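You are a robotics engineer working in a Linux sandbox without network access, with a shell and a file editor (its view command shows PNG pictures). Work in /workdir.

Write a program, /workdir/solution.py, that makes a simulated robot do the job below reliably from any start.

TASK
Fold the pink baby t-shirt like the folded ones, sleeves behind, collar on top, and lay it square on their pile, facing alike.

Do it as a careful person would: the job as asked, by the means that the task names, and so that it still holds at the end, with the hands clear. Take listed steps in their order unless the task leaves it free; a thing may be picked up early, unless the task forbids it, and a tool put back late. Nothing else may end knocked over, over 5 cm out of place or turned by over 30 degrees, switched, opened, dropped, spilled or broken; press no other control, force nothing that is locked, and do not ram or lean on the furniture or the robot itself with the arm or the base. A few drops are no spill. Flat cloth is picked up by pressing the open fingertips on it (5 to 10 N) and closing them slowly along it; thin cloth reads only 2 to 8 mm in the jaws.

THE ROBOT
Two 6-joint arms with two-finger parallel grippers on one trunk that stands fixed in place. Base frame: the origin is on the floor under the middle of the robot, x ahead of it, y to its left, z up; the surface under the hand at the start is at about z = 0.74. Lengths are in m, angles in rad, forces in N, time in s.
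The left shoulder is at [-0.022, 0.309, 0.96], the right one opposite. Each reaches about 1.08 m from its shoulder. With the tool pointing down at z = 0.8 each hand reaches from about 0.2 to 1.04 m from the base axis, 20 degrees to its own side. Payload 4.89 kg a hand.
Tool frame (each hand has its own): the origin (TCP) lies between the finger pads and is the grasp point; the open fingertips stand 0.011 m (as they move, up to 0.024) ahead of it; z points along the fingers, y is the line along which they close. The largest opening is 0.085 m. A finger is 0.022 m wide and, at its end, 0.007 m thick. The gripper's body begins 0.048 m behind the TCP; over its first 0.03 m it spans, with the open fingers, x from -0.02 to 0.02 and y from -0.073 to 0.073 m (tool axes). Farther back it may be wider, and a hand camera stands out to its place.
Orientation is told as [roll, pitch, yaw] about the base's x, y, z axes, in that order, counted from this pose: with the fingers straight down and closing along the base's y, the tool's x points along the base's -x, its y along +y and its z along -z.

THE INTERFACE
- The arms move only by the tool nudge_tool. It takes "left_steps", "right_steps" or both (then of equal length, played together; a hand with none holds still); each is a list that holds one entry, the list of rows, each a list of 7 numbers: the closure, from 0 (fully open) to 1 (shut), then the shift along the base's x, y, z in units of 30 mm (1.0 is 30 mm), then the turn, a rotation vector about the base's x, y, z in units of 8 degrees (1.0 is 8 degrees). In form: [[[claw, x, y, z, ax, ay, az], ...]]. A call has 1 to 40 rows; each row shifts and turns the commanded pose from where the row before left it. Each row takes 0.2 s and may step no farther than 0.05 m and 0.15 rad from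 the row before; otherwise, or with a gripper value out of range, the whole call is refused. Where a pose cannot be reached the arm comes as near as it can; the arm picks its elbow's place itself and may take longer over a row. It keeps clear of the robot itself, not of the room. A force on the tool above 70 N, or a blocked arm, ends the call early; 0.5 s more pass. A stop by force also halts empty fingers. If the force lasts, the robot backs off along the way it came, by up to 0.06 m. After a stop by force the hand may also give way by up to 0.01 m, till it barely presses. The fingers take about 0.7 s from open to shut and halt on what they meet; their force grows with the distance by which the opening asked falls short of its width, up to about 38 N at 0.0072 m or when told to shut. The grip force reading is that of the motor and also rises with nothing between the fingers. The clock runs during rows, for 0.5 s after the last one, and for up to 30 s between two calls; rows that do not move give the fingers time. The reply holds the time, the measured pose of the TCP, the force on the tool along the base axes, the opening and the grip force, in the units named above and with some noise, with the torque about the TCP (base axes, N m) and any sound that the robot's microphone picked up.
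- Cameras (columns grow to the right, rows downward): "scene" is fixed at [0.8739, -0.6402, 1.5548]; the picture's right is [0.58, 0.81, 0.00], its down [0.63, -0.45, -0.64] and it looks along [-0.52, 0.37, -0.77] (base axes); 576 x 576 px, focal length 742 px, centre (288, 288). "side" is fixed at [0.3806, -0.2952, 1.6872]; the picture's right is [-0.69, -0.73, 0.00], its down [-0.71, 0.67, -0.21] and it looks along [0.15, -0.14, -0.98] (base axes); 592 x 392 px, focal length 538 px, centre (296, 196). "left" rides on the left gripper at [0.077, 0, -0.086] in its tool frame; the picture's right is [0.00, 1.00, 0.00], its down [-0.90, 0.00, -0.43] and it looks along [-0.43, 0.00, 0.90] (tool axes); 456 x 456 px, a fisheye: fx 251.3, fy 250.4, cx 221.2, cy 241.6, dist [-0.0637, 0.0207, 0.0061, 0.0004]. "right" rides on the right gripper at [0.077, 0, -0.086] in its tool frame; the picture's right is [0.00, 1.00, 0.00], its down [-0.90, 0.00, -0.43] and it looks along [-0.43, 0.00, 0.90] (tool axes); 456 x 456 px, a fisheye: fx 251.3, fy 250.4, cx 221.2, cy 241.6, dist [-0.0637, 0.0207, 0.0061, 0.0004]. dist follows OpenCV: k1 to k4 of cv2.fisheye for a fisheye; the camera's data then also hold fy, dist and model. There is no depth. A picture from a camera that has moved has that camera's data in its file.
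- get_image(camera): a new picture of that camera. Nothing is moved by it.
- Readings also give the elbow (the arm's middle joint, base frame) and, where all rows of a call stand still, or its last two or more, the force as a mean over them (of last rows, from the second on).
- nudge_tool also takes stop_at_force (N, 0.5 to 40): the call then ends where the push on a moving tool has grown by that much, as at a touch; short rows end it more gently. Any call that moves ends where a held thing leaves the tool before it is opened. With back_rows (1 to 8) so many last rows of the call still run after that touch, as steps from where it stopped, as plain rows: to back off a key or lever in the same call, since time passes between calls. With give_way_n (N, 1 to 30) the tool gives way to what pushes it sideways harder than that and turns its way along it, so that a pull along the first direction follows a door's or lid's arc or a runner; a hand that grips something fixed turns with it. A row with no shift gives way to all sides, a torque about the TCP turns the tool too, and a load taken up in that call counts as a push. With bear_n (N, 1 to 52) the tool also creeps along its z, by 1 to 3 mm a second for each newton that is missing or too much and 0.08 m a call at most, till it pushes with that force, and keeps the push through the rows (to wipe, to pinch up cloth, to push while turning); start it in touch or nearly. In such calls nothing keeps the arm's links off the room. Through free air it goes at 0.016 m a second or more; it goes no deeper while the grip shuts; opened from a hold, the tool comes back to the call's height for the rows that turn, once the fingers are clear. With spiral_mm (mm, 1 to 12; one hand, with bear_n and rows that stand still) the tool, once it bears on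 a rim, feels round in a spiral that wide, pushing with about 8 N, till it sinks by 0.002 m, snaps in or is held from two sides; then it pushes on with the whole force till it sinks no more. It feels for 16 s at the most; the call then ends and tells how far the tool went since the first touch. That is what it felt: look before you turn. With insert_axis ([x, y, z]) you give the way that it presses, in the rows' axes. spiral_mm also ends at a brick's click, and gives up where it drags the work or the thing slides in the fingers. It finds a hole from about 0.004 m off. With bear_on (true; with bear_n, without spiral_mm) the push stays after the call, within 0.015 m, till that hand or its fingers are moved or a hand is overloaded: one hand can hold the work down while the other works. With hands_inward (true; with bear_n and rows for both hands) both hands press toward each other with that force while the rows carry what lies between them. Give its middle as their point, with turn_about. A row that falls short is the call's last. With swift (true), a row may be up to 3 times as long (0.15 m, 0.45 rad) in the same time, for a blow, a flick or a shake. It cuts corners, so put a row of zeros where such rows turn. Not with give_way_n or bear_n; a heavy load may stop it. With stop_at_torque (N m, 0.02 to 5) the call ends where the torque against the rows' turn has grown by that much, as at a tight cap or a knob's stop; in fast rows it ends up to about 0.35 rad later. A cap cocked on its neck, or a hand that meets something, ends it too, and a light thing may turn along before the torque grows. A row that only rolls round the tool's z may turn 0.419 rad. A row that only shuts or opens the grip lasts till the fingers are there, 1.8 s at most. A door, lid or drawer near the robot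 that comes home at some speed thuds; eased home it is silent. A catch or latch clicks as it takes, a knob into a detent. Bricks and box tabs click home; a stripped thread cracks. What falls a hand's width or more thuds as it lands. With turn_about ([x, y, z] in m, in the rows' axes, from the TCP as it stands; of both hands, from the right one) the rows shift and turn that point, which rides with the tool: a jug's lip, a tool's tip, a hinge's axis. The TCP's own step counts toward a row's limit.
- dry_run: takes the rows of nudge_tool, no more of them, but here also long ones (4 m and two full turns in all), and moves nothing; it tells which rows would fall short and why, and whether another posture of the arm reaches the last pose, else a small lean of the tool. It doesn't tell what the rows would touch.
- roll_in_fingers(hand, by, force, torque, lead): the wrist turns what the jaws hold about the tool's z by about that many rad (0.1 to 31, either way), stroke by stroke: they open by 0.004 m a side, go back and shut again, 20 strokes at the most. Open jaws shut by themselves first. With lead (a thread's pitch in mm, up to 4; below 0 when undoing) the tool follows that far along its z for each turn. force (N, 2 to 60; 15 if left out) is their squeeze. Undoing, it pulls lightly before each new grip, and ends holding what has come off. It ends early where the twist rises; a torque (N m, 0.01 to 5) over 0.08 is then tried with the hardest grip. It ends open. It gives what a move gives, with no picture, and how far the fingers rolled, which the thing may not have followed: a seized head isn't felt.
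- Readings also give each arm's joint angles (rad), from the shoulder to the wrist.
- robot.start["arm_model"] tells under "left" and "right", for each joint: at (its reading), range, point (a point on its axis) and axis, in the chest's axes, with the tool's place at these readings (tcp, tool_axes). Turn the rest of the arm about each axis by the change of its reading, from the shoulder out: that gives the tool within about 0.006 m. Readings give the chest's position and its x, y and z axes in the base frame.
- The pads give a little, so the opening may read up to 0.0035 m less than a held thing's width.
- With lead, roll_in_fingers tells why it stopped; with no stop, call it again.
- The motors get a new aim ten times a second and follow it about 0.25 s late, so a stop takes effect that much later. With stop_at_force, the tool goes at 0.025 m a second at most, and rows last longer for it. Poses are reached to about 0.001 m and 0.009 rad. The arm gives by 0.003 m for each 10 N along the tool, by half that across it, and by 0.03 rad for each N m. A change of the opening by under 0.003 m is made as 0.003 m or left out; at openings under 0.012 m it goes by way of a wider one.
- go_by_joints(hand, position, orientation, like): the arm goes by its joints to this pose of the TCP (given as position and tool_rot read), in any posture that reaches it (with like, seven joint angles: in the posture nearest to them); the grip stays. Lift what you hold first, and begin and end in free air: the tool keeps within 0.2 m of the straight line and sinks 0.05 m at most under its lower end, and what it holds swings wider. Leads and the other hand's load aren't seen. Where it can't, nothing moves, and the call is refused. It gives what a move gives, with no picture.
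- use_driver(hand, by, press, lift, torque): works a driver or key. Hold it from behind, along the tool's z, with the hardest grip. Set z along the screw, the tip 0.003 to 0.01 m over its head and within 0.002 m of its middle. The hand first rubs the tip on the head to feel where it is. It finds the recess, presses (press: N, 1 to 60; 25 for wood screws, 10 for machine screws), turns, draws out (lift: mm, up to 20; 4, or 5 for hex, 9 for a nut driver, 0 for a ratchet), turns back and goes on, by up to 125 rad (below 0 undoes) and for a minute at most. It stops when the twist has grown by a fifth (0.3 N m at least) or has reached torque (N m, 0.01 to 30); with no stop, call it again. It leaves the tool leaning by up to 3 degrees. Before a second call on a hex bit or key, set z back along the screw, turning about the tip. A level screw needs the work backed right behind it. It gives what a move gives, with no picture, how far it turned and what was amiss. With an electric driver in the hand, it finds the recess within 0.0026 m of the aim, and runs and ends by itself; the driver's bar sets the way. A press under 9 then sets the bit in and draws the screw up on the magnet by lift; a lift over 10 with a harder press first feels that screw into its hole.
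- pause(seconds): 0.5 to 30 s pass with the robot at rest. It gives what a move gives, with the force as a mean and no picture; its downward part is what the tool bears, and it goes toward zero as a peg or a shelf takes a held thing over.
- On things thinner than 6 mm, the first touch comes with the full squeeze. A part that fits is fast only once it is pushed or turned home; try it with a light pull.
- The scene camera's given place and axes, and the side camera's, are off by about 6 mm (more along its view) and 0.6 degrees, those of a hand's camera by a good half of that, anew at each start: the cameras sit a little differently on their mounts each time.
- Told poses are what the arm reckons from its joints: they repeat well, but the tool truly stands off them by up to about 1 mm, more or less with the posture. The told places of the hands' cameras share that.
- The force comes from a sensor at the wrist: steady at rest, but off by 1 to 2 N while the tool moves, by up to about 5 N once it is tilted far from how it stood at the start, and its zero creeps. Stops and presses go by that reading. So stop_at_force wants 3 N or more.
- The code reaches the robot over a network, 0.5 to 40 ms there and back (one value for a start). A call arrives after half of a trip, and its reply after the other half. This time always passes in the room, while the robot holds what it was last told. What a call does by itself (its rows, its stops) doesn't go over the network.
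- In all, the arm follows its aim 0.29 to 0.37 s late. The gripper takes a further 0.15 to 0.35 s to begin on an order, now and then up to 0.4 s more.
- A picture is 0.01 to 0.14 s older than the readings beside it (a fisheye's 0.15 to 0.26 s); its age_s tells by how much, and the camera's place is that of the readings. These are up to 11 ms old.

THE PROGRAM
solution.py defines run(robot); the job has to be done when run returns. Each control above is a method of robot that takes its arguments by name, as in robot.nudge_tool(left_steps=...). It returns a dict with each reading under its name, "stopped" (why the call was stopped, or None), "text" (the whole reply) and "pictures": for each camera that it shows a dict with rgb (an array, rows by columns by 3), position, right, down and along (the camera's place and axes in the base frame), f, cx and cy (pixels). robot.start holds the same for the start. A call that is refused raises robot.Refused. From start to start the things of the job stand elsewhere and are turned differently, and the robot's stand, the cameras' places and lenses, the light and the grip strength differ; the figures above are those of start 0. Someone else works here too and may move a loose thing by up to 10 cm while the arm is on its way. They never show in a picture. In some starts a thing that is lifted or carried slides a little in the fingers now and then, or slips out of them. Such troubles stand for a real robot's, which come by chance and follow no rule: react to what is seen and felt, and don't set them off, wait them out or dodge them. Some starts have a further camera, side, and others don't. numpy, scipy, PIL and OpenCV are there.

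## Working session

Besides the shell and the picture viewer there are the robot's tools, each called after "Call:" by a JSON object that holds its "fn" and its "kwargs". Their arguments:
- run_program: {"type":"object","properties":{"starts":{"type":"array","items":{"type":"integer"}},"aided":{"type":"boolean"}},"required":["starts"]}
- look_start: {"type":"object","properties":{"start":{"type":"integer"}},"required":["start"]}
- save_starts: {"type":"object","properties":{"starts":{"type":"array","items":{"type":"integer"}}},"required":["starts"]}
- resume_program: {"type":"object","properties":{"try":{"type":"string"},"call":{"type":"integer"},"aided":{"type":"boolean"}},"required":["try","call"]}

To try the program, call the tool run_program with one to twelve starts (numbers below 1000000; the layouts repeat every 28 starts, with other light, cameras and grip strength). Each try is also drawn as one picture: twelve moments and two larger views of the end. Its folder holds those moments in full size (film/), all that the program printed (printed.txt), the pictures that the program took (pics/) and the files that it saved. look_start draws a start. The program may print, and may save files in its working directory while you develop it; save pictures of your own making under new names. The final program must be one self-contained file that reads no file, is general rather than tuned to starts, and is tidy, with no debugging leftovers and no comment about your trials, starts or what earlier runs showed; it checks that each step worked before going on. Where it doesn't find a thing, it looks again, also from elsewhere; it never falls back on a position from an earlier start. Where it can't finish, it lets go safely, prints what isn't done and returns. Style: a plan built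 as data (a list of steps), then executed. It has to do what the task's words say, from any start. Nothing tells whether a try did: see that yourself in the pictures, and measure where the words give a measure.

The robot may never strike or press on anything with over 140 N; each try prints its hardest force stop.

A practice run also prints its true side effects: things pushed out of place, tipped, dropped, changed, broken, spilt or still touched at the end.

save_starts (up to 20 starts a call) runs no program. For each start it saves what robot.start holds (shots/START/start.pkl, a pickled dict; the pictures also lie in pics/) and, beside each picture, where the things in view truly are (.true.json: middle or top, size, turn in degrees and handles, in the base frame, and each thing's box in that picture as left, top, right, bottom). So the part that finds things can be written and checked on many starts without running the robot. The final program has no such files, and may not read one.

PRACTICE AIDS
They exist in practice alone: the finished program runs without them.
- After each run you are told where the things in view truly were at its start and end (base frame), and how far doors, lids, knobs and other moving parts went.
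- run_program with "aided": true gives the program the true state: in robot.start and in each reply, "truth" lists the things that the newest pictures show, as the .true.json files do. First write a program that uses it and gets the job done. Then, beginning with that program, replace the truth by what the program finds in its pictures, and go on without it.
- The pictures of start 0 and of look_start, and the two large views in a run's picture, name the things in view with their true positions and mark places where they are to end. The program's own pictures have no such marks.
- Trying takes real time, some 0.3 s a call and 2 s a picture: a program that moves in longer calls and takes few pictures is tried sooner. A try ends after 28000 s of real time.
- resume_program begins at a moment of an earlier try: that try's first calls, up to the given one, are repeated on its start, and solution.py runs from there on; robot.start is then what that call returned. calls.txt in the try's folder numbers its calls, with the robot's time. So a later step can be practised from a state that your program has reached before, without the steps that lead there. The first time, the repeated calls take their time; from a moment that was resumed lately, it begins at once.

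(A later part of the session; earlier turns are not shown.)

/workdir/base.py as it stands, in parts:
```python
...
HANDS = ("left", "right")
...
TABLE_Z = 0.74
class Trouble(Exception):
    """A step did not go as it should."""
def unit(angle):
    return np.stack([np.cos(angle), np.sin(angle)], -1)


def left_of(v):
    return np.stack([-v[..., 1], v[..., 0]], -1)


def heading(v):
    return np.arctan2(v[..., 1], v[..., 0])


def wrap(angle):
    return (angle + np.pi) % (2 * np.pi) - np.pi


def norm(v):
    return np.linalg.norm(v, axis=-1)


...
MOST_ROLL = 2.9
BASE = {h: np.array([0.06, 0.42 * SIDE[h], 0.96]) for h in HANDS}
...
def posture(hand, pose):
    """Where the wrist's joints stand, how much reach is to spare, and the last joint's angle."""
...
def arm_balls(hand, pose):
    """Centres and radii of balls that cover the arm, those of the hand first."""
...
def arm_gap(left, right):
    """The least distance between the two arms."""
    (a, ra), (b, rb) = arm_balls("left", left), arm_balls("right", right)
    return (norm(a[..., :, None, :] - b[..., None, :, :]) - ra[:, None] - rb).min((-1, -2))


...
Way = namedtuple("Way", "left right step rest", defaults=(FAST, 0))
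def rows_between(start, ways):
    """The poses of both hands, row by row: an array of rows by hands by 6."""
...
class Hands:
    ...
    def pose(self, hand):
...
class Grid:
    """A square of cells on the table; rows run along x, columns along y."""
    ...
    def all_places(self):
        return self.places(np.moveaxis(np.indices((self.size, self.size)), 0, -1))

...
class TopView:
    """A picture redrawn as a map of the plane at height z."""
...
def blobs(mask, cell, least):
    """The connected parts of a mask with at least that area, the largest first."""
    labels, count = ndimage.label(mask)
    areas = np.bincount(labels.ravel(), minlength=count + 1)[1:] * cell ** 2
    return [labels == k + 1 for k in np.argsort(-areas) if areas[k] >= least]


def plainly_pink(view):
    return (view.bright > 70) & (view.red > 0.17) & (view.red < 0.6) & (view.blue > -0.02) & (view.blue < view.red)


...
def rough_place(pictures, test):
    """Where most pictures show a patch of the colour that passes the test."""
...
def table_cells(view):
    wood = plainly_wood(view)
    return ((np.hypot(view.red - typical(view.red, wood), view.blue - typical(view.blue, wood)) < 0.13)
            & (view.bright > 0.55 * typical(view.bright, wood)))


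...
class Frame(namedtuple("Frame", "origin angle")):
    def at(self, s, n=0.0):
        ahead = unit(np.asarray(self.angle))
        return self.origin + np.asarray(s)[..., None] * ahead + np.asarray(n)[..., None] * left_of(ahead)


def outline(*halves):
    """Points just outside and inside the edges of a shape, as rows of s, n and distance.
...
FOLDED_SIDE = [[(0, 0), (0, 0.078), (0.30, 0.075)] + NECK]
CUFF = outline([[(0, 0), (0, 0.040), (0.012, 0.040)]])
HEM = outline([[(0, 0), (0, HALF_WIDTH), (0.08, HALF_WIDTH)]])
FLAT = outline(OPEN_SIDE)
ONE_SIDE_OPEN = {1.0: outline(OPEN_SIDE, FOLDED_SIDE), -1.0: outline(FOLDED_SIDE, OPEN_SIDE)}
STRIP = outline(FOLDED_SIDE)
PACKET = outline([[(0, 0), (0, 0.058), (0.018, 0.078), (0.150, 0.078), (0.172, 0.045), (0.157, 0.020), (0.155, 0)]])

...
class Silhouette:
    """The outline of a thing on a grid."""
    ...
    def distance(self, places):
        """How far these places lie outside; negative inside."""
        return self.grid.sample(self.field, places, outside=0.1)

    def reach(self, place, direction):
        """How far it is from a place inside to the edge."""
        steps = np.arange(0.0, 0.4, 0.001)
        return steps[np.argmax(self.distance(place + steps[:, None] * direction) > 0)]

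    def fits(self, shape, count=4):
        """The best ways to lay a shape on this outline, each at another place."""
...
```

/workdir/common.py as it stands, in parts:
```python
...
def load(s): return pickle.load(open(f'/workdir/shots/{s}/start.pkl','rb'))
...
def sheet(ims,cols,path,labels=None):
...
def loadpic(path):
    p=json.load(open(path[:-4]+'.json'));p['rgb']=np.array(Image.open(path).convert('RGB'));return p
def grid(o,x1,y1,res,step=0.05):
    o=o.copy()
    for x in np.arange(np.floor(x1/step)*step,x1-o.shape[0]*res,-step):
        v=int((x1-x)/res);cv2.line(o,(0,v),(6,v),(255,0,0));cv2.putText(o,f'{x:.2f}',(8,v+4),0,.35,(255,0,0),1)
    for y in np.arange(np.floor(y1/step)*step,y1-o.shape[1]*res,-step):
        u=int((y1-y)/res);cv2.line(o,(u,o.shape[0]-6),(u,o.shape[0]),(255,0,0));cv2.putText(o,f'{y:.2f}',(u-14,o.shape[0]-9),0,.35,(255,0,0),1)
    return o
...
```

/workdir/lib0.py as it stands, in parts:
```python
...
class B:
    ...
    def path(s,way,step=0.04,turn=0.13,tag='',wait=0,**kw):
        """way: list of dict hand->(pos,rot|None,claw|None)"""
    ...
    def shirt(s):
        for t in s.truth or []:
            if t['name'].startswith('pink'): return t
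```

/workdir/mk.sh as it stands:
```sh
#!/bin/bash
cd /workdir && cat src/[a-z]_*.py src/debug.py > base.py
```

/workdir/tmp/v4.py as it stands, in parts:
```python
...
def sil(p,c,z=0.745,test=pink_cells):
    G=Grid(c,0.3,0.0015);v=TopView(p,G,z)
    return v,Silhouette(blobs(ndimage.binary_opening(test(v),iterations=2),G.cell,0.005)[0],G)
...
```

View /workdir/tmp/a.png

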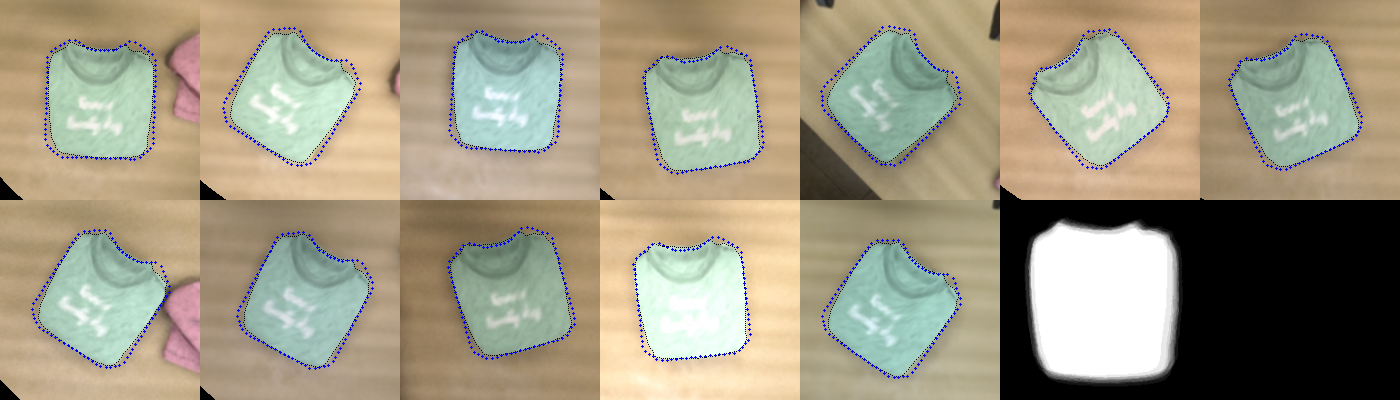

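```bash
cd /workdir && python - <<'E'
s=open('/workdir/src/e_shape.py').read()
s=s.replace("""PACKET = outline([[(0, 0), (0, 0.058), (0.018, 0.078), (0.150, 0.078), (0.172, 0.045), (0.157, 0.020), (0.155, 0)]])""",
"""PACKET = outline([[(0, 0), (0.003, 0.052), (0.016, 0.069), (0.100, 0.080), (0.147, 0.077), (0.162, 0.062),
                   (0.170, 0.042), (0.163, 0.015), (0.163, 0)]])""")
s=s.replace("""CUFF = outline([[(0, 0), (0, 0.040), (0.012, 0.040)]])""",
"""CUFF = np.vstack([outline([[(0, 0), (0, 0.040), (0.012, 0.040)]])]
                 + [(s, n, 0.008) for s in (0.0, 0.003) for n in (-0.048, 0.048)])""")
open('/workdir/src/e_shape.py','w').write(s)
E
cat > src/f_plan.py <<'E'


# --------------------------------------------------------------------- plan
# In each step both hands pinch the shirt, lift it and lay it down again, dragging it across
# the line between them. Seen from the first grip to the second, they drag to the left.
#   find:  reads the hold off the shirt as it lies, or gives None where the step doesn't apply
#   grips: s and n of the two pinches on the shirt
#   lift:  how far along the drag from the pinch, and how high
#   lay:   how far along the drag from the end, and how high
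#   goal:  where the shirt is laid: on free "table", "here", or on the "pile"
#   needs: s and n of corners of the room that it takes there
#   splay: how far the hands lean apart

Step = namedtuple("Step", "name find grips lift lay goal needs splay", defaults=((), 0.0))

# places: of both pinches; outward: the heading of each pleat, away from the other hand;
# ends: s and n of both pinches once laid; side: -1 for the mirrored step; sense: -1 to turn the shirt over
Hold = namedtuple("Hold", "places outward ends frame side sense", defaults=(None, 1.0, 1.0))

Sight = namedtuple("Sight", "shirt print_place")


def plain_hold(step, frame, side=1.0):
    """The hold of a step on a shirt that lies just so."""
    ends = np.array(step.grips) * [1.0, side]
    ends = ends if side > 0 else ends[::-1]
    places = frame.at(ends[:, 0], ends[:, 1])
    return Hold(places, heading(places - places[::-1]), ends, frame, side)


def set_in(shirt, place, direction, depth):
    """The place, shifted so that it lies that deep inside the edge in this direction."""
    inside = place - 0.02 * direction
    return place + np.clip(shirt.reach(inside, direction) - 0.02 - depth, -0.015, 0.015) * direction


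def face_up_fit(sight, shape, tolerance):
    """The frame of the shirt if it has this shape and shows its print on the chest."""
    for fit in sight.shirt.fits(shape):
        if (fit.misfit < tolerance and sight.print_place is not None
                and norm(fit.frame.at(0.22) - sight.print_place) < 0.04):
            return fit.frame
    return None


def find_cuffs(step, sight):
    """A pinch at the upper end of each cuff, which is where the sleeve's edge runs on farther."""
    cuffs = [fit.frame for fit in sight.shirt.fits(CUFF, 6) if fit.misfit < 0.0035][:2]
    if len(cuffs) < 2:
        return None
    places = []
    for cuff in cuffs:
        along = np.linspace(0.015, 0.045, 7)
        side = min((1, -1), key=lambda k: np.abs(sight.shirt.distance(cuff.at(along, k * 0.040))).mean())
        places.append(cuff.at(0.014, side * 0.024))
    order = [0, 1] if left_of(places[1] - places[0])[0] + 0.5 * (places[0] - places[1])[0] * -1 > 0 else [1, 0]
    return Hold(np.array(places)[order], np.array([c.angle + np.pi for c in cuffs])[order], np.array(step.grips))


def find_hem(step, sight):
    fit = sight.shirt.fits(HEM)[0]
    if fit.misfit > 0.012 or sight.shirt.area < 0.045:
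        return None
    hold = plain_hold(step, fit.frame)
    places = [set_in(sight.shirt, set_in(sight.shirt, place, -unit(fit.frame.angle), 0.013), unit(outward), 0.017)
              for place, outward in zip(hold.places, hold.outward)]
    hold = hold._replace(places=np.array(places))
    if sight.print_place is None and sight.shirt.fits(FLAT)[0].misfit < 0.015:
        hold = hold._replace(ends=hold.ends[::-1], sense=-1.0)
    return hold


def fold_line(step, sight, frame, side):
    hold = plain_hold(step, frame, side)
    places = [set_in(sight.shirt, place, unit(outward), 0.022) for place, outward in zip(hold.places, hold.outward)]
    return hold._replace(places=np.array(places))


def find_first_side(step, sight):
    frame = face_up_fit(sight, FLAT, 0.012)
    return frame and [fold_line(step, sight, frame, side) for side in (1.0, -1.0)]


def find_second_side(step, sight):
    for side, shape in ONE_SIDE_OPEN.items():
        frame = face_up_fit(sight, shape, 0.016)
        if frame:
            return fold_line(step, sight, frame, side)
    return None


def find_middle(step, sight):
    frame = face_up_fit(sight, STRIP, 0.018)
    if frame is None:
        return None
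    hold = plain_hold(step, frame)
    return hold._replace(ends=hold.ends * [0.0, 1.0])


BODY = [(0, 0.13), (0.1, 0.13), (0.19, 0.165), (0.243, 0.205), (0.34, 0.05)]
PLAN = [
    Step("spread it by the cuffs", find_cuffs, grips=[(0.20, 0.188), (0.20, -0.188)],
         lift=[(0.0, 0.085), (0.0, 0.36)], lay=[(-0.27, 0.33), (-0.27, 0.236), (-0.07, 0.036), (0.0, 0.011)],
         goal="table", needs=[(-0.03, 0.13), (0.2, 0.2), (0.23, 0), (0.2, -0.2), (-0.03, -0.13)]),
    Step("lay it flat by the hem", find_hem, grips=[(0.013, -0.1135), (0.013, 0.1135)],
         lift=[(-0.03, 0.056), (-0.21, 0.37)], lay=[(-0.34, 0.37), (-0.34, 0.31), (-0.075, 0.046), (0.0, 0.011)],
         goal="table", needs=BODY + [(s, -n) for s, n in BODY[::-1]]),
    Step("fold one side behind", find_first_side, grips=[(0.022, 0.074), (0.305, 0.068)],
         lift=[(-0.018, 0.06), (-0.148, 0.29)], lay=[(-0.21, 0.29), (-0.21, 0.21), (-0.04, 0.035), (0.0, 0.006)],
         goal="table", needs=[(0.34, 0.09), (0, 0.09)] + [(s, -n) for s, n in BODY]),
    Step("fold the other side behind", find_second_side, grips=[(0.022, 0.074), (0.305, 0.068)],
         lift=[(-0.015, 0.05), (-0.06, 0.11)], lay=[(-0.106, 0.132), (-0.102, 0.11), (-0.02, 0.025), (0.005, 0.006)],
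         goal="here"),
    Step("fold it in half onto the pile", find_middle, grips=[(0.165, -0.057), (0.165, 0.057)],
         lift=[(0.0, 0.06), (0.0, 0.27)], lay=[(-0.173, 0.21), (-0.173, 0.16), (-0.035, 0.03), (0.0, 0.010)],
         goal="pile", splay=0.26),
]
E
cat > src/g_route.py <<'E'


# ------------------------------------------------------------------- routes

Pile = namedtuple("Pile", "frame top")
PILE_LENGTH, PILE_WIDTH = 0.175, 0.16

# The poses of both hands (an array of waypoints by hands by 6) over the pinch, at it, through
# the lift and the carry, through the lay, and clear above its end.
Route = namedtuple("Route", "cost poses")
HOVER = 0.07
CARRY_POINTS = 2


def off_pile(pile, places):
    """How far these places lie beside the pile."""
    rel = places - pile.frame.at(PILE_LENGTH / 2)
    ahead = unit(pile.frame.angle)
    return np.hypot(np.maximum(np.abs(rel @ ahead) - PILE_LENGTH / 2, 0),
                    np.maximum(np.abs(rel @ left_of(ahead)) - PILE_WIDTH / 2, 0))


def is_clear(hand, poses, pile):
    """Whether the arm reaches all these poses without touching the table or the pile."""
    stance = posture(hand, poses)
    centres, radii = arm_balls(hand, poses)
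    ground = np.full(centres.shape[:-1], TABLE_Z)
    if pile:
        ground[off_pile(pile, centres[..., :2]) < radii + 0.01] = pile.top
    return bool(stance.spare.min() > 0.004 and np.abs(stance.roll).max() < MOST_ROLL
                and (centres[..., 2] - radii > ground + 0.002).all())


def within_reach(hand, poses, toward, most):
    """Each pose, leant just so far toward that side that the arm reaches it, and by how much."""
    amounts = np.linspace(0, 1, 15)[:, None] * most * np.ones(len(poses))
    tried = np.repeat(poses[None], len(amounts), 0)
    tried[..., 4:] += amounts[..., None] * toward
    pick = (posture(hand, tried).spare > 0.012).argmax(0), np.arange(len(poses))
    return tried[pick], amounts[pick]


def track(step, hold, target, surface):
    """The places, heights and pleat headings of both pinches, waypoint by waypoint."""
    def shifted(places, path, sense):
        line = places[1] - places[0]
        return [places + sense * u * left_of(line) / norm(line) for u, _ in path]

    ends = target.at(hold.ends[:, 0], hold.ends[:, 1])
    if hold.frame:
        ends += (ends - ends[::-1]) * (norm(np.diff(hold.places, axis=0)) / norm(np.diff(ends, axis=0)) - 1) / 2
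    lift = [(0.0, HOVER), (0.0, 0.005)] + step.lift
    lay = step.lay + [(step.lay[-1][0] + 0.005, 0.08)]
    before, after = shifted(hold.places, lift, 1.0), shifted(ends, lay, hold.sense)
    lines = before[-1][1] - before[-1][0], ends[1] - ends[0]
    turn = wrap(heading(lines[1]) - heading(lines[0]))
    shares = np.linspace(0, 1, CARRY_POINTS + 2)[1:-1]
    between = [(1 - k) * before[-1].mean(0) + k * after[0].mean(0) + np.outer([-0.5, 0.5], unit(
        heading(lines[0]) + k * turn)) * ((1 - k) * norm(lines[0]) + k * norm(lines[1])) for k in shares]
    low, high = TABLE_Z + np.array(lift)[:, 1], surface + np.array(lay)[:, 1]
    heights = np.concatenate([low, low[-1] + shares * (high[0] - low[-1]), high])
    turns = turn + wrap(heading(ends - ends[::-1]) - turn - hold.outward)
    progress = np.concatenate([np.zeros(len(lift)), shares, np.ones(len(lay))])
    return np.array(before + between + after), heights, hold.outward + progress[:, None] * turns


def hand_routes(hand, step, places, heights, outward, pile):
    """The ways for one hand to follow a track, with its camera on the outer or the inner side."""
    radial = unit(heading(places - BASE[hand][:2]))
    toward, most = radial.copy(), np.where(heights > heights[-2] + 0.05, 1.15, 0.6)
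    toward[:2] = unit(outward[0]) * np.sign(unit(outward[0]) @ radial[0])
    most[:2] = 0.55
    poses = np.column_stack([places, heights, outward, -step.splay * unit(outward)])
    poses, leans = within_reach(hand, poses, toward, most)
    poses[:2, 4:] = poses[np.argmax(leans[:2]), 4:]
    poses[-2, 2] += 0.02 * abs(poses[-2, 4:] @ left_of(unit(outward[-2])))
    cost = 3 * leans[:2].max() ** 2 + 2 * leans[-2] ** 2 + (leans ** 2).mean()
    for camera_inside in (0, 1):
        poses = poses + [0, 0, 0, np.pi, 0, 0]
        roll = posture(hand, poses).roll.mean()
        poses[:, 3] += wrap(roll) - roll
        if is_clear(hand, poses, pile):
            yield Route(cost + 0.03 * camera_inside + 0.02 * abs(wrap(roll)), poses)


def best_route(step, hold, target, pile):
    """The easiest way for the two hands to do a step, or None."""
    places, heights, outward = track(step, hold, target, pile.top if step.goal == "pile" else TABLE_Z)
    routes = []
    for a, b in ((0, 1), (1, 0)):
        line = places[:, a] - places[:, b]
        if (line[:, 1] < -0.3 * norm(line)).any():
            continue
        rights = list(hand_routes("right", step, places[:, b], heights, outward[:, b], pile))
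        for left in hand_routes("left", step, places[:, a], heights, outward[:, a], pile):
            for right in rights:
                gap = arm_gap(left.poses, right.poses).min()
                if gap > 0.012:
                    routes.append(Route(left.cost + right.cost + 10 * max(0.05 - gap, 0),
                                        np.stack([left.poses, right.poses], 1)))
    return min(routes, key=lambda route: route.cost, default=None)


def free_places(step, side, room, pile):
    """For each direction, a few frames near both arms where the laid shirt has room, and what each costs."""
    corners = np.array(step.needs + step.needs[:1]) * [1.0, side]
    rim = np.vstack([np.linspace(a, b, 5)[:-1] for a, b in zip(corners[:-1], corners[1:])] + [corners.mean(0)])
    centres = room.grid.all_places()[::4, ::4].reshape(-1, 2)
    centres = centres[room.distance(centres) < -0.06]
    far = sum(np.maximum(norm(centres - BASE[h][:2]) - 0.6, 0) ** 2 for h in HANDS)
    for angle in np.radians(np.arange(-180, 180, 15)):
        origins = centres - rim[-1, 0] * unit(angle) - rim[-1, 1] * left_of(unit(angle))
        points = Frame(origins[:, None], angle).at(rim[:, 0], rim[:, 1])
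        slack = np.minimum(-room.distance(points), off_pile(pile, points) - 0.01).min(-1)
        crowding = (np.maximum(0.03 - slack, 0) / 0.03) ** 2
        rank = np.where(slack > -0.008, crowding + 5 * far, np.inf)
        for _ in range(4):
            best = np.argmin(rank)
            if np.isfinite(rank[best]):
                yield Frame(origins[best], angle), crowding[best]
            rank[norm(centres - centres[best]) < 0.04] = np.inf


def cost_ahead(number, frame, side, pile):
    """What the steps from this one on cost, up to the next that moves the shirt, if it lies so."""
    step = PLAN[number]
    sides = (-side,) if step.goal == "here" else (1.0, -1.0) if step.find is find_first_side else (1.0,)
    holds = [plain_hold(step, frame, k) for k in sides]
    if step.goal == "pile":
        holds, frame = [hold._replace(ends=hold.ends * [0.0, 1.0]) for hold in holds], pile.frame
    routes = [best_route(step, hold, frame, pile) for hold in holds]
    cost = min((route.cost for route in routes if route), default=np.inf)
    if step.goal == "here" and np.isfinite(cost):
        cost += cost_ahead(number + 1, frame, 1.0, pile)
    return cost


def choose_route(number, holds, room, pile):
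    """The route for a step and the frame where it lays the shirt, picked with the next steps in mind."""
    step, options = PLAN[number], []
    for hold in holds:
        if step.goal == "table":
            targets = free_places(step, hold.side, room, pile)
        else:
            targets = [(hold.frame if step.goal == "here" else pile.frame, 0.0)]
        for target, cost in targets:
            route = best_route(step, hold, target, pile)
            if route and step.goal == "table":
                cost += min(cost_ahead(number + 1, target, hold.side, pile), 100.0)
                if hold.frame:
                    cost += 0.1 * abs(wrap(target.angle - hold.frame.angle))
            if route:
                options.append((cost + route.cost, route, target))
    for cost, route, target in sorted(options, key=lambda option: option[0]):
        if is_safe(rows_between(route.poses[0], [Way(*poses) for poses in route.poses[1:]]), pile):
            DEBUG and debug_route(step, cost, route, target)
            return route, target
    raise Trouble(f"the arms have no way to {step.name}")


def is_safe(rows, pile):
    return (all(is_clear(hand, rows[:, i], pile) for i, hand in enumerate(HANDS))
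            and arm_gap(rows[:, 0], rows[:, 1]).min() > 0.008)
E
cat > src/debug.py <<'E'


import time as _time, builtins as _b
DEBUG = True
_T0 = _time.time()
def log(*a):
    with open('log.txt', 'a') as f: _b.print(*a, file=f)
def debug_call(hands, rows):
    L = hands.reading
    n = len(next(iter(rows.values())))
    log(f"   call {n} rows t={L['time_s']} wall={_time.time()-_T0:.0f}", *[f"| {h[0]} {np.round(hands.pose(h),3).tolist()} F={L[h+'_contact_force']} o={L[h+'_opening']}" for h in HANDS], L['stopped'] or '')
    if L['stopped'] or 'short' in L['text']: log('   TEXT', [l for l in L['text'].split('\n') if not l.startswith(('left','right','chest','time'))])
def debug_route(step, cost, route, target):
    log(f"ROUTE {step.name}: cost {cost:.2f} own {route.cost:.2f} target {np.round(target.origin,3)} {np.degrees(target.angle):.0f}",
        'lean pinch', np.round(np.degrees(norm(route.poses[1,:,4:]))), 'max', np.round(np.degrees(norm(route.poses[:,:,4:]).max(0))), 'end', np.round(np.degrees(norm(route.poses[-2,:,4:]))),
        'gap %.3f' % arm_gap(route.poses[:,0], route.poses[:,1]).min())
E
./mk.sh
cat > tmp/p1.py <<'E'
import sys,glob,time
sys.path.insert(0,'/workdir');sys.path.insert(0,'/workdir/tmp')
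from common import *
import base
from base import *
base.log=print
def room_of(pics,heap):
    G=Grid((0.75,0.0),0.8,0.005)
    m=np.zeros((G.size,G.size),bool)
    for p in pics:
        v=TopView(p,G,TABLE_Z);m|=ndimage.binary_opening(table_cells(v)|plainly_pink(v),iterations=1)
    m=ndimage.binary_opening(ndimage.binary_closing(m,iterations=2),iterations=5)
    return Silhouette(blobs(m,G.cell,0)[0],G,) ,m
from v4 import sil
ims=[]
for s in eval(sys.argv[1]):
    f=[x for x in sorted(glob.glob(f'runs/012_start{s}/pics/*.png')) if '/000_' not in x]
    st=list(load(s)['pictures'].values());P=[loadpic(x) for x in f]
    v,S=sil(P[1],rough_place(st,plainly_green),0.79,green_cells);F=S.fits(PACKET);pile=Pile(F[0].frame,0.8)
    v,S=sil(P[2],rough_place(st,plainly_pink))
    room,m=room_of(P[:3],None)
    print('== start',s,'pile mis',[round(x.misfit*1000,1) for x in F],'cuffs',[round(x.misfit*1000,1) for x in S.fits(CUFF,6)])
    im=np.dstack([room.mask*120+m*60]*3).astype('u1');G=room.grid
    def poly(pts,col):
        cv2.polylines(im,[np.round((pts-G.origin)/G.cell)[:,::-1].astype('i4')],True,col,1)
    poly(pile.frame.at(np.array([0,0,.175,.175]),np.array([.08,-.08,-.08,.08])),(0,255,0));poly(S.rim,(255,120,200))
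    holds=[find_cuffs(PLAN[0],Sight(S,None))]
    try:
      for k,step in enumerate(PLAN):
        t=time.time()
        route,target=choose_route(k,holds,room,pile)
        if step.needs:
            side=holds[0].side
            if k==2:
                mid=route.poses[-2,:,:2].mean(0);side=np.sign((mid-target.origin)@left_of(unit(target.angle)))
            c=np.array(step.needs)*[1,side];poly(target.at(c[:,0],c[:,1]),[(255,0,0),(255,255,0),(0,0,255)][k])
        if k<4:
            n=PLAN[k+1]
            holds=[plain_hold(n,target,q) for q in {0:(1,),1:(1,-1),2:(-side,),3:(1,)}[k]]
            if k==3: holds=[h._replace(ends=h.ends*[0,1]) for h in holds]
        if time.time()-t>6: print('slow',time.time()-t)
    except Trouble as e: print(e)
    ims.append(im[::-1,::-1][40:280])
sheet(ims,4,'tmp/a.png')
E
python tmp/p1.py '[0,1,4,6,7,10,11,12,14,18,21,22]'
```

```text
== start 0 pile mis [np.float64(4.3), np.float64(9.4), np.float64(9.9), np.float64(12.8)] cuffs [np.float64(1.2), np.float64(1.8), np.float64(5.6), np.float64(5.9), np.float64(7.0), np.float64(10.2)]
the arms have no way to spread it by the cuffs
== start 1 pile mis [np.float64(2.9), np.float64(6.3), np.float64(9.8), np.float64(10.5)] cuffs [np.float64(1.6), np.float64(2.1), np.float64(4.8), np.float64(5.5), np.float64(6.3), np.float64(10.2)]
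the arms have no way to spread it by the cuffs
== start 4 pile mis [np.float64(2.8), np.float64(7.5), np.float64(9.1), np.float64(10.4)] cuffs [np.float64(1.5), np.float64(1.7), np.float64(4.8), np.float64(6.1), np.float64(8.2), np.float64(11.1)]
the arms have no way to spread it by the cuffs
== start 6 pile mis [np.float64(2.6), np.float64(6.6), np.float64(8.8), np.float64(9.7)] cuffs [np.float64(1.3), np.float64(2.0), np.float64(5.0), np.float64(5.2), np.float64(5.8), np.float64(8.2)]
ROUTE spread it by the cuffs: cost 0.32 own 0.26 target [ 0.503 -0.324] 30 lean pinch [0. 0.] max [9. 0.] end [0. 0.] gap 0.028
ROUTE lay it flat by the hem: cost 0.18 own 0.07 target [ 0.431 -0.212] 0 lean pinch [0. 0.] max [19.  0.] end [0. 0.] gap 0.073
ROUTE fold one side behind: cost 0.15 own 0.05 target [ 0.416 -0.231] 0 lean pinch [0. 0.] max [0. 0.] end [0. 0.] gap 0.053
ROUTE fold the other side behind: cost 0.05 own 0.05 target [ 0.416 -0.231] 0 lean pinch [0. 0.] max [0. 0.] end [0. 0.] gap 0.053
ROUTE fold it in half onto the pile: cost 0.05 own 0.05 target [0.44  0.055] 10 lean pinch [15. 15.] max [15. 15.] end [15. 15.] gap 0.053
== start 7 pile mis [np.float64(3.0), np.float64(7.1), np.float64(10.2), np.float64(10.4)] cuffs [np.float64(1.5), np.float64(2.2), np.float64(5.3), np.float64(5.4), np.float64(6.0), np.float64(10.2)]
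ROUTE spread it by the cuffs: cost 0.18 own 0.05 target [ 0.583 -0.124] 30 lean pinch [0. 0.] max [0. 5.] end [0. 0.] gap 0.072
ROUTE lay it flat by the hem: cost 0.26 own 0.11 target [ 0.558 -0.13 ] 30 lean pinch [0. 0.] max [ 5. 28.] end [0. 0.] gap 0.080
ROUTE fold one side behind: cost 0.69 own 0.10 target [ 0.516 -0.113] 30 lean pinch [0. 0.] max [24.  0.] end [0. 0.] gap 0.115
ROUTE fold the other side behind: cost 0.05 own 0.05 target [ 0.516 -0.113] 30 lean pinch [0. 0.] max [0. 0.] end [0. 0.] gap 0.126
ROUTE fold it in half onto the pile: cost 0.54 own 0.54 target [0.856 0.336] -45 lean pinch [15. 15.] max [31. 52.] end [15. 37.] gap 0.053
== start 10 pile mis [np.float64(3.7), np.float64(8.4), np.float64(9.1), np.float64(10.6)] cuffs [np.float64(1.5), np.float64(1.7), np.float64(5.5), np.float64(5.8), np.float64(7.1), np.float64(10.8)]
ROUTE spread it by the cuffs: cost 0.45 own 0.29 target [ 0.622 -0.339] 45 lean pinch [0. 0.] max [5. 0.] end [0. 0.] gap 0.026
ROUTE lay it flat by the hem: cost 0.51 own 0.27 target [ 0.534 -0.21 ] -15 lean pinch [0. 0.] max [52.  5.] end [0. 0.] gap 0.046
ROUTE fold one side behind: cost 0.16 own 0.05 target [ 0.529 -0.219] -15 lean pinch [0. 0.] max [0. 5.] end [0. 0.] gap 0.055
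ROUTE fold the other side behind: cost 0.04 own 0.04 target [ 0.529 -0.219] -15 lean pinch [0. 0.] max [0. 0.] end [0. 0.] gap 0.060
ROUTE fold it in half onto the pile: cost 0.06 own 0.06 target [ 0.66  -0.012] 38 lean pinch [15. 15.] max [18. 19.] end [15. 15.] gap 0.053
== start 11 pile mis [np.float64(4.0), np.float64(9.0), np.float64(10.5), np.float64(12.4)] cuffs [np.float64(1.4), np.float64(2.5), np.float64(5.4), np.float64(6.0), np.float64(6.3), np.float64(7.8)]
ROUTE spread it by the cuffs: cost 0.22 own 0.05 target [ 0.58  -0.082] 0 lean pinch [0. 0.] max [0. 0.] end [0. 0.] gap 0.072
ROUTE lay it flat by the hem: cost 0.26 own 0.12 target [ 0.551 -0.092] 0 lean pinch [0. 0.] max [28. 14.] end [0. 0.] gap 0.081
ROUTE fold one side behind: cost 100.10 own 0.05 target [ 0.576 -0.06 ] -15 lean pinch [0. 0.] max [0. 5.] end [0. 0.] gap 0.057
ROUTE fold the other side behind: cost 0.04 own 0.04 target [ 0.576 -0.06 ] -15 lean pinch [0. 0.] max [0. 0.] end [0. 0.] gap 0.067
the arms have no way to fold it in half onto the pile
== start 12 pile mis [np.float64(2.8), np.float64(7.1), np.float64(9.2), np.float64(9.5)] cuffs [np.float64(1.3), np.float64(1.9), np.float64(4.9), np.float64(5.9), np.float64(7.4), np.float64(10.1)]
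ROUTE spread it by the cuffs: cost 0.68 own 0.06 target [ 0.663 -0.444] 30 lean pinch [0. 0.] max [9. 0.] end [2. 0.] gap 0.057
ROUTE lay it flat by the hem: cost 1.19 own 0.57 target [ 0.454 -0.35 ] -15 lean pinch [11.  0.] max [66. 14.] end [0. 0.] gap 0.081
ROUTE fold one side behind: cost 0.47 own 0.37 target [ 0.476 -0.3  ] -15 lean pinch [0. 0.] max [24.  0.] end [0. 0.] gap 0.024
ROUTE fold the other side behind: cost 0.05 own 0.05 target [ 0.476 -0.3  ] -15 lean pinch [2. 0.] max [5. 0.] end [0. 0.] gap 0.053
ROUTE fold it in half onto the pile: cost 0.06 own 0.06 target [ 0.541 -0.052] -32 lean pinch [15. 15.] max [22. 15.] end [15. 15.] gap 0.053
== start 14 pile mis [np.float64(3.6), np.float64(6.9), np.float64(9.9), np.float64(10.2)] cuffs [np.float64(1.6), np.float64(2.1), np.float64(4.9), np.float64(6.0), np.float64(6.3), np.float64(10.6)]
ROUTE spread it by the cuffs: cost 1.15 own 0.40 target [ 0.583 -0.524] 30 lean pinch [14.  0.] max [28.  0.] end [2. 0.] gap 0.039
ROUTE lay it flat by the hem: cost 100.72 own 0.72 target [ 0.658 -0.45 ] 30 lean pinch [16.  0.] max [52. 33.] end [10.  0.] gap 0.087
the arms have no way to fold one side behind
== start 18 pile mis [np.float64(3.6), np.float64(6.7), np.float64(8.9), np.float64(9.9)] cuffs [np.float64(1.6), np.float64(2.0), np.float64(4.7), np.float64(5.7), np.float64(8.4), np.float64(11.0)]
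the arms have no way to spread it by the cuffs
== start 21 pile mis [np.float64(4.2), np.float64(7.6), np.float64(10.3), np.float64(11.1)] cuffs [np.float64(1.3), np.float64(1.7), np.float64(5.2), np.float64(6.4), np.float64(6.8), np.float64(9.4)]
the arms have no way to spread it by the cuffs
== start 22 pile mis [np.float64(2.7), np.float64(6.7), np.float64(9.5), np.float64(9.6)] cuffs [np.float64(1.5), np.float64(1.8), np.float64(5.3), np.float64(5.8), np.float64(6.2), np.float64(10.8)]
ROUTE spread it by the cuffs: cost 0.33 own 0.15 target [ 0.6   -0.022] 0 lean pinch [0. 0.] max [ 0. 14.] end [0. 0.] gap 0.040
ROUTE lay it flat by the hem: cost 0.37 own 0.12 target [ 0.551 -0.052] 0 lean pinch [0. 0.] max [24. 19.] end [0. 0.] gap 0.081
ROUTE fold one side behind: cost 0.56 own 0.19 target [ 0.556 -0.029] 0 lean pinch [0. 0.] max [33.  0.] end [0. 0.] gap 0.049
ROUTE fold the other side behind: cost 0.06 own 0.06 target [ 0.556 -0.029] 0 lean pinch [0. 0.] max [0. 5.] end [0. 0.] gap 0.049
ROUTE fold it in half onto the pile: cost 0.31 own 0.31 target [0.799 0.364] -35 lean pinch [15. 15.] max [21. 52.] end [15. 30.] gap 0.053
```

View /workdir/tmp/a.png

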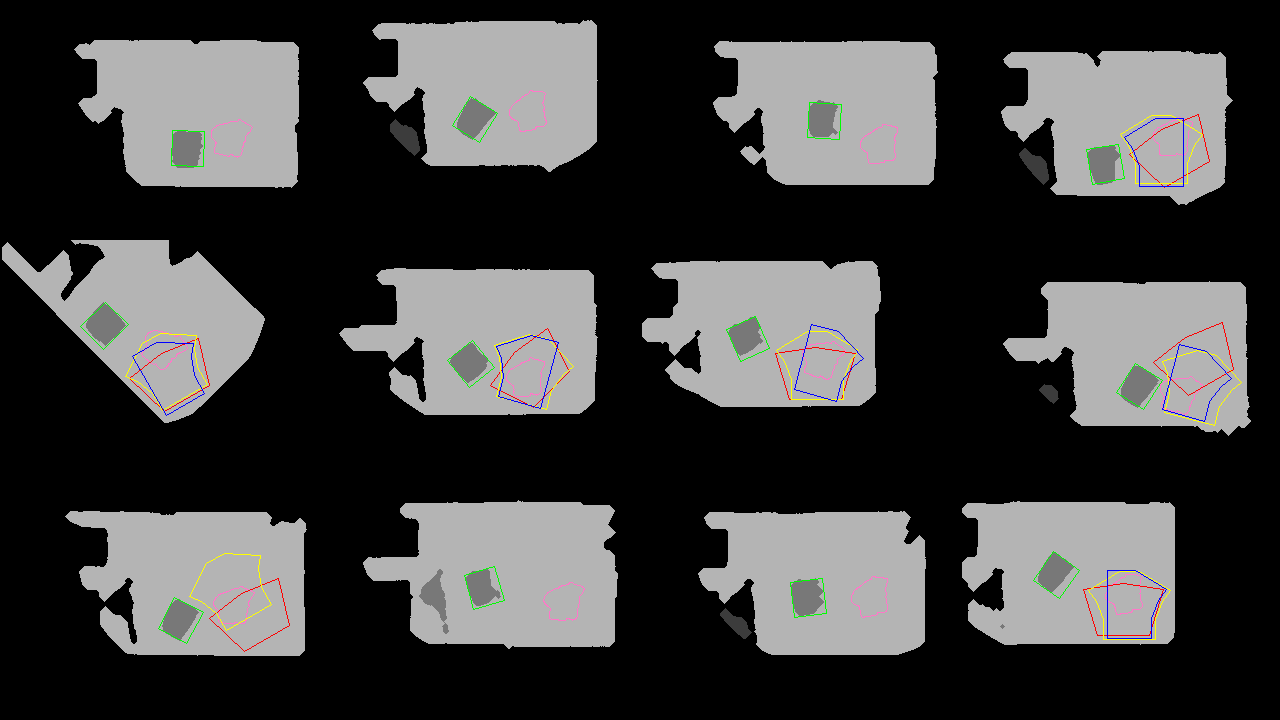

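```bash
cd /workdir && cat > tmp/env.py <<'E'
import sys,glob,time,pickle,os
sys.path.insert(0,'/workdir');sys.path.insert(0,'/workdir/tmp')
from common import *
import base
from base import *
base.log=print
np.set_printoptions(linewidth=200,suppress=True,precision=3)
def why(step,hold,target,pile,orders=((0,1),(1,0))):
    places, heights, outward = track(step, hold, target, pile.top if step.goal == "pile" else TABLE_Z)
    keep=base.is_clear;base.is_clear=lambda *a:True
    for a,b in orders:
        line = places[:, a] - places[:, b]
        if (line[:, 1] < -0.3 * norm(line)).any(): continue
        R={h:list(hand_routes(h,step,places[:,k],heights,outward[:,k],pile)) for h,k in (('left',a),('right',b))}
        for h in HANDS:
            for r in R[h]:
                st=posture(h,r.poses);c,rad=arm_balls(h,r.poses);g=np.full(c.shape[:-1],TABLE_Z);g[off_pile(pile,c[...,:2])<rad+.01]=pile.top
                print(h,'spare',(st.spare*1000).astype(int),'roll %.1f %.1f'%(st.roll.min(),st.roll.max()),'gnd',((c[...,2]-rad-g).min(-1)*1000).astype(int),'lean',np.degrees(norm(r.poses[:,4:])).astype(int))
        for l in R['left']:
            for r in R['right']: print('gap',(arm_gap(l.poses,r.poses)*1000).astype(int))
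    base.is_clear=keep
E
cat > tmp/p2.py <<'E'
from env import *
from v4 import sil
for s in eval(sys.argv[1]):
    f=[x for x in sorted(glob.glob(f'runs/012_start{s}/pics/*.png')) if '/000_' not in x]
    st=list(load(s)['pictures'].values());P=[loadpic(x) for x in f]
    v,S=sil(P[1],rough_place(st,plainly_green),0.79,green_cells);F=S.fits(PACKET);pile=Pile(F[0].frame,0.8)
    v,S=sil(P[2],rough_place(st,plainly_pink))
    h=find_cuffs(PLAN[0],Sight(S,None));print(s,h.places.ravel(),np.degrees(h.outward))
    why(PLAN[0],h,Frame(S.centre+[-.08,-.06],0.5),pile)
E
python tmp/p2.py '[0,1,4]'
```

```text
0 [ 0.593 -0.292  0.708 -0.445] [165.931 329.85 ]
left spare [ 21  28  19  24  13  22  29  70 100  84  74] roll -0.5 0.5 gnd [ 64   0  79 157 157 157 157 157 -14 -39  29] lean [ 0  0  0 18  9  4  0  0  0  0  0]
left spare [ 21  28  19  24  13  22  29  70 100  84  74] roll -3.6 -2.6 gnd [ 65   0  79 157 157 157 157 157 -14 -39  29] lean [ 0  0  0 18  9  4  0  0  0  0  0]
right spare [262 272 258 137 165 190 211 265 187 131 118] roll 2.3 2.9 gnd [ 80  15  94 157 157 157 157 157  46  21  89] lean [0 0 0 0 0 0 0 0 0 0 0]
right spare [262 272 258 137 165 190 211 265 187 131 118] roll -0.8 -0.3 gnd [ 80  15  94 157 157 157 157 157  46  21  89] lean [0 0 0 0 0 0 0 0 0 0 0]
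gap [ 31  31  31  99 111 116  90  96 196 204 204]
gap [ 31  31  31  69 111 116  90  96 196 202 202]
gap [ 31  31  31  94 111 116  90  96 195 202 202]
gap [ 31  31  31  69  84 116  90  96 165 165 165]
1 [ 0.703 -0.218  0.874 -0.312] [190.47  353.864]
left spare [16 23 25 31 32 29 42 84 74 44 34] roll -0.7 0.8 gnd [ 79  14  94 157 157 157 157 157 -14 -39  29] lean [ 4  4  4 23 14  4  0  0  0  0  0]
left spare [16 23 25 31 32 29 42 84 74 44 34] roll -3.8 -2.3 gnd [ 79  14  94 157 157 157 157 157 -14 -39  29] lean [ 4  4  4 23 14  4  0  0  0  0  0]
right spare [ 89  97  87  14  30  75 125 171  60  11  33] roll 2.2 3.1 gnd [ 80  15  94 157 157 157 157 157  46  21  89] lean [0 0 0 4 0 0 0 0 0 2 9]
right spare [ 89  97  87  14  30  75 125 171  60  11  33] roll -1.0 -0.1 gnd [ 80  15  94 157 157 157 157 157  46  21  89] lean [0 0 0 4 0 0 0 0 0 2 9]
gap [  9   9  24  90 125 152 180 191 217 221 216]
gap [  9   9  24  69 125 152 180 191 202 201 197]
gap [  9   9  24  90 125 153 180 191 202 199 191]
gap [  9   9  24  69  96 119 165 165 165 163 159]
4 [ 0.545 -0.362  0.7   -0.476] [182.854 346.686]
left spare [16 22 33 19 32 19 26 42 83 72 62] roll -0.4 1.0 gnd [ 79  14  94 157 157 157 157 157  46 -39  29] lean [11 11  9 23 18  9  4  0  0  0  0]
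left spare [16 22 33 19 32 19 26 42 83 72 62] roll -3.5 -2.2 gnd [ 79  14  94 157 157 157 157 157  46 -39  29] lean [11 11  9 23 18  9  4  0  0  0  0]
right spare [268 278 264 142 169 195 220 275 211 159 145] roll 2.4 3.2 gnd [ 80  15  94 157 157 157 157 157  46  21  89] lean [0 0 0 0 0 0 0 0 0 0 0]
right spare [268 278 264 142 169 195 220 275 211 159 145] roll -0.7 0.1 gnd [ 80  15  94 157 157 157 157 157  46  21  89] lean [0 0 0 0 0 0 0 0 0 0 0]
gap [ 11  11  28  87  92  69  55  54 187 195 196]
gap [ 11  11  28  75  92  69  55  54 187 195 196]
gap [ 11  11  28  87  92  69  55  54 187 194 195]
gap [ 11  11  28  75  92  69  55  54 165 166 165]
```

```bash
cd /workdir && cat > tmp/v6.py <<'E'
from env import *
ims=[]
for s in [1,6,12]:
    f=[x for x in sorted(glob.glob(f'runs/012_start{s}/pics/*.png')) if '/000_' not in x]
    G=Grid((0.75,-0.1),0.7,0.004)
    for x in [f[0],f[1],f[2],f'shots/{s}/pics/000_scene.png']:
        v=TopView(loadpic(x),G,TABLE_Z);m=table_cells(v)|plainly_pink(v)
        im=np.clip(v.rgb,0,255).astype('u1');im[m]=im[m]*0.6+np.array([0,0,100])
        ims.append(im[::-1,::-1][50:300])
sheet(ims,4,'tmp/a.png')
E
python tmp/v6.py
```

```text
(no output)
```

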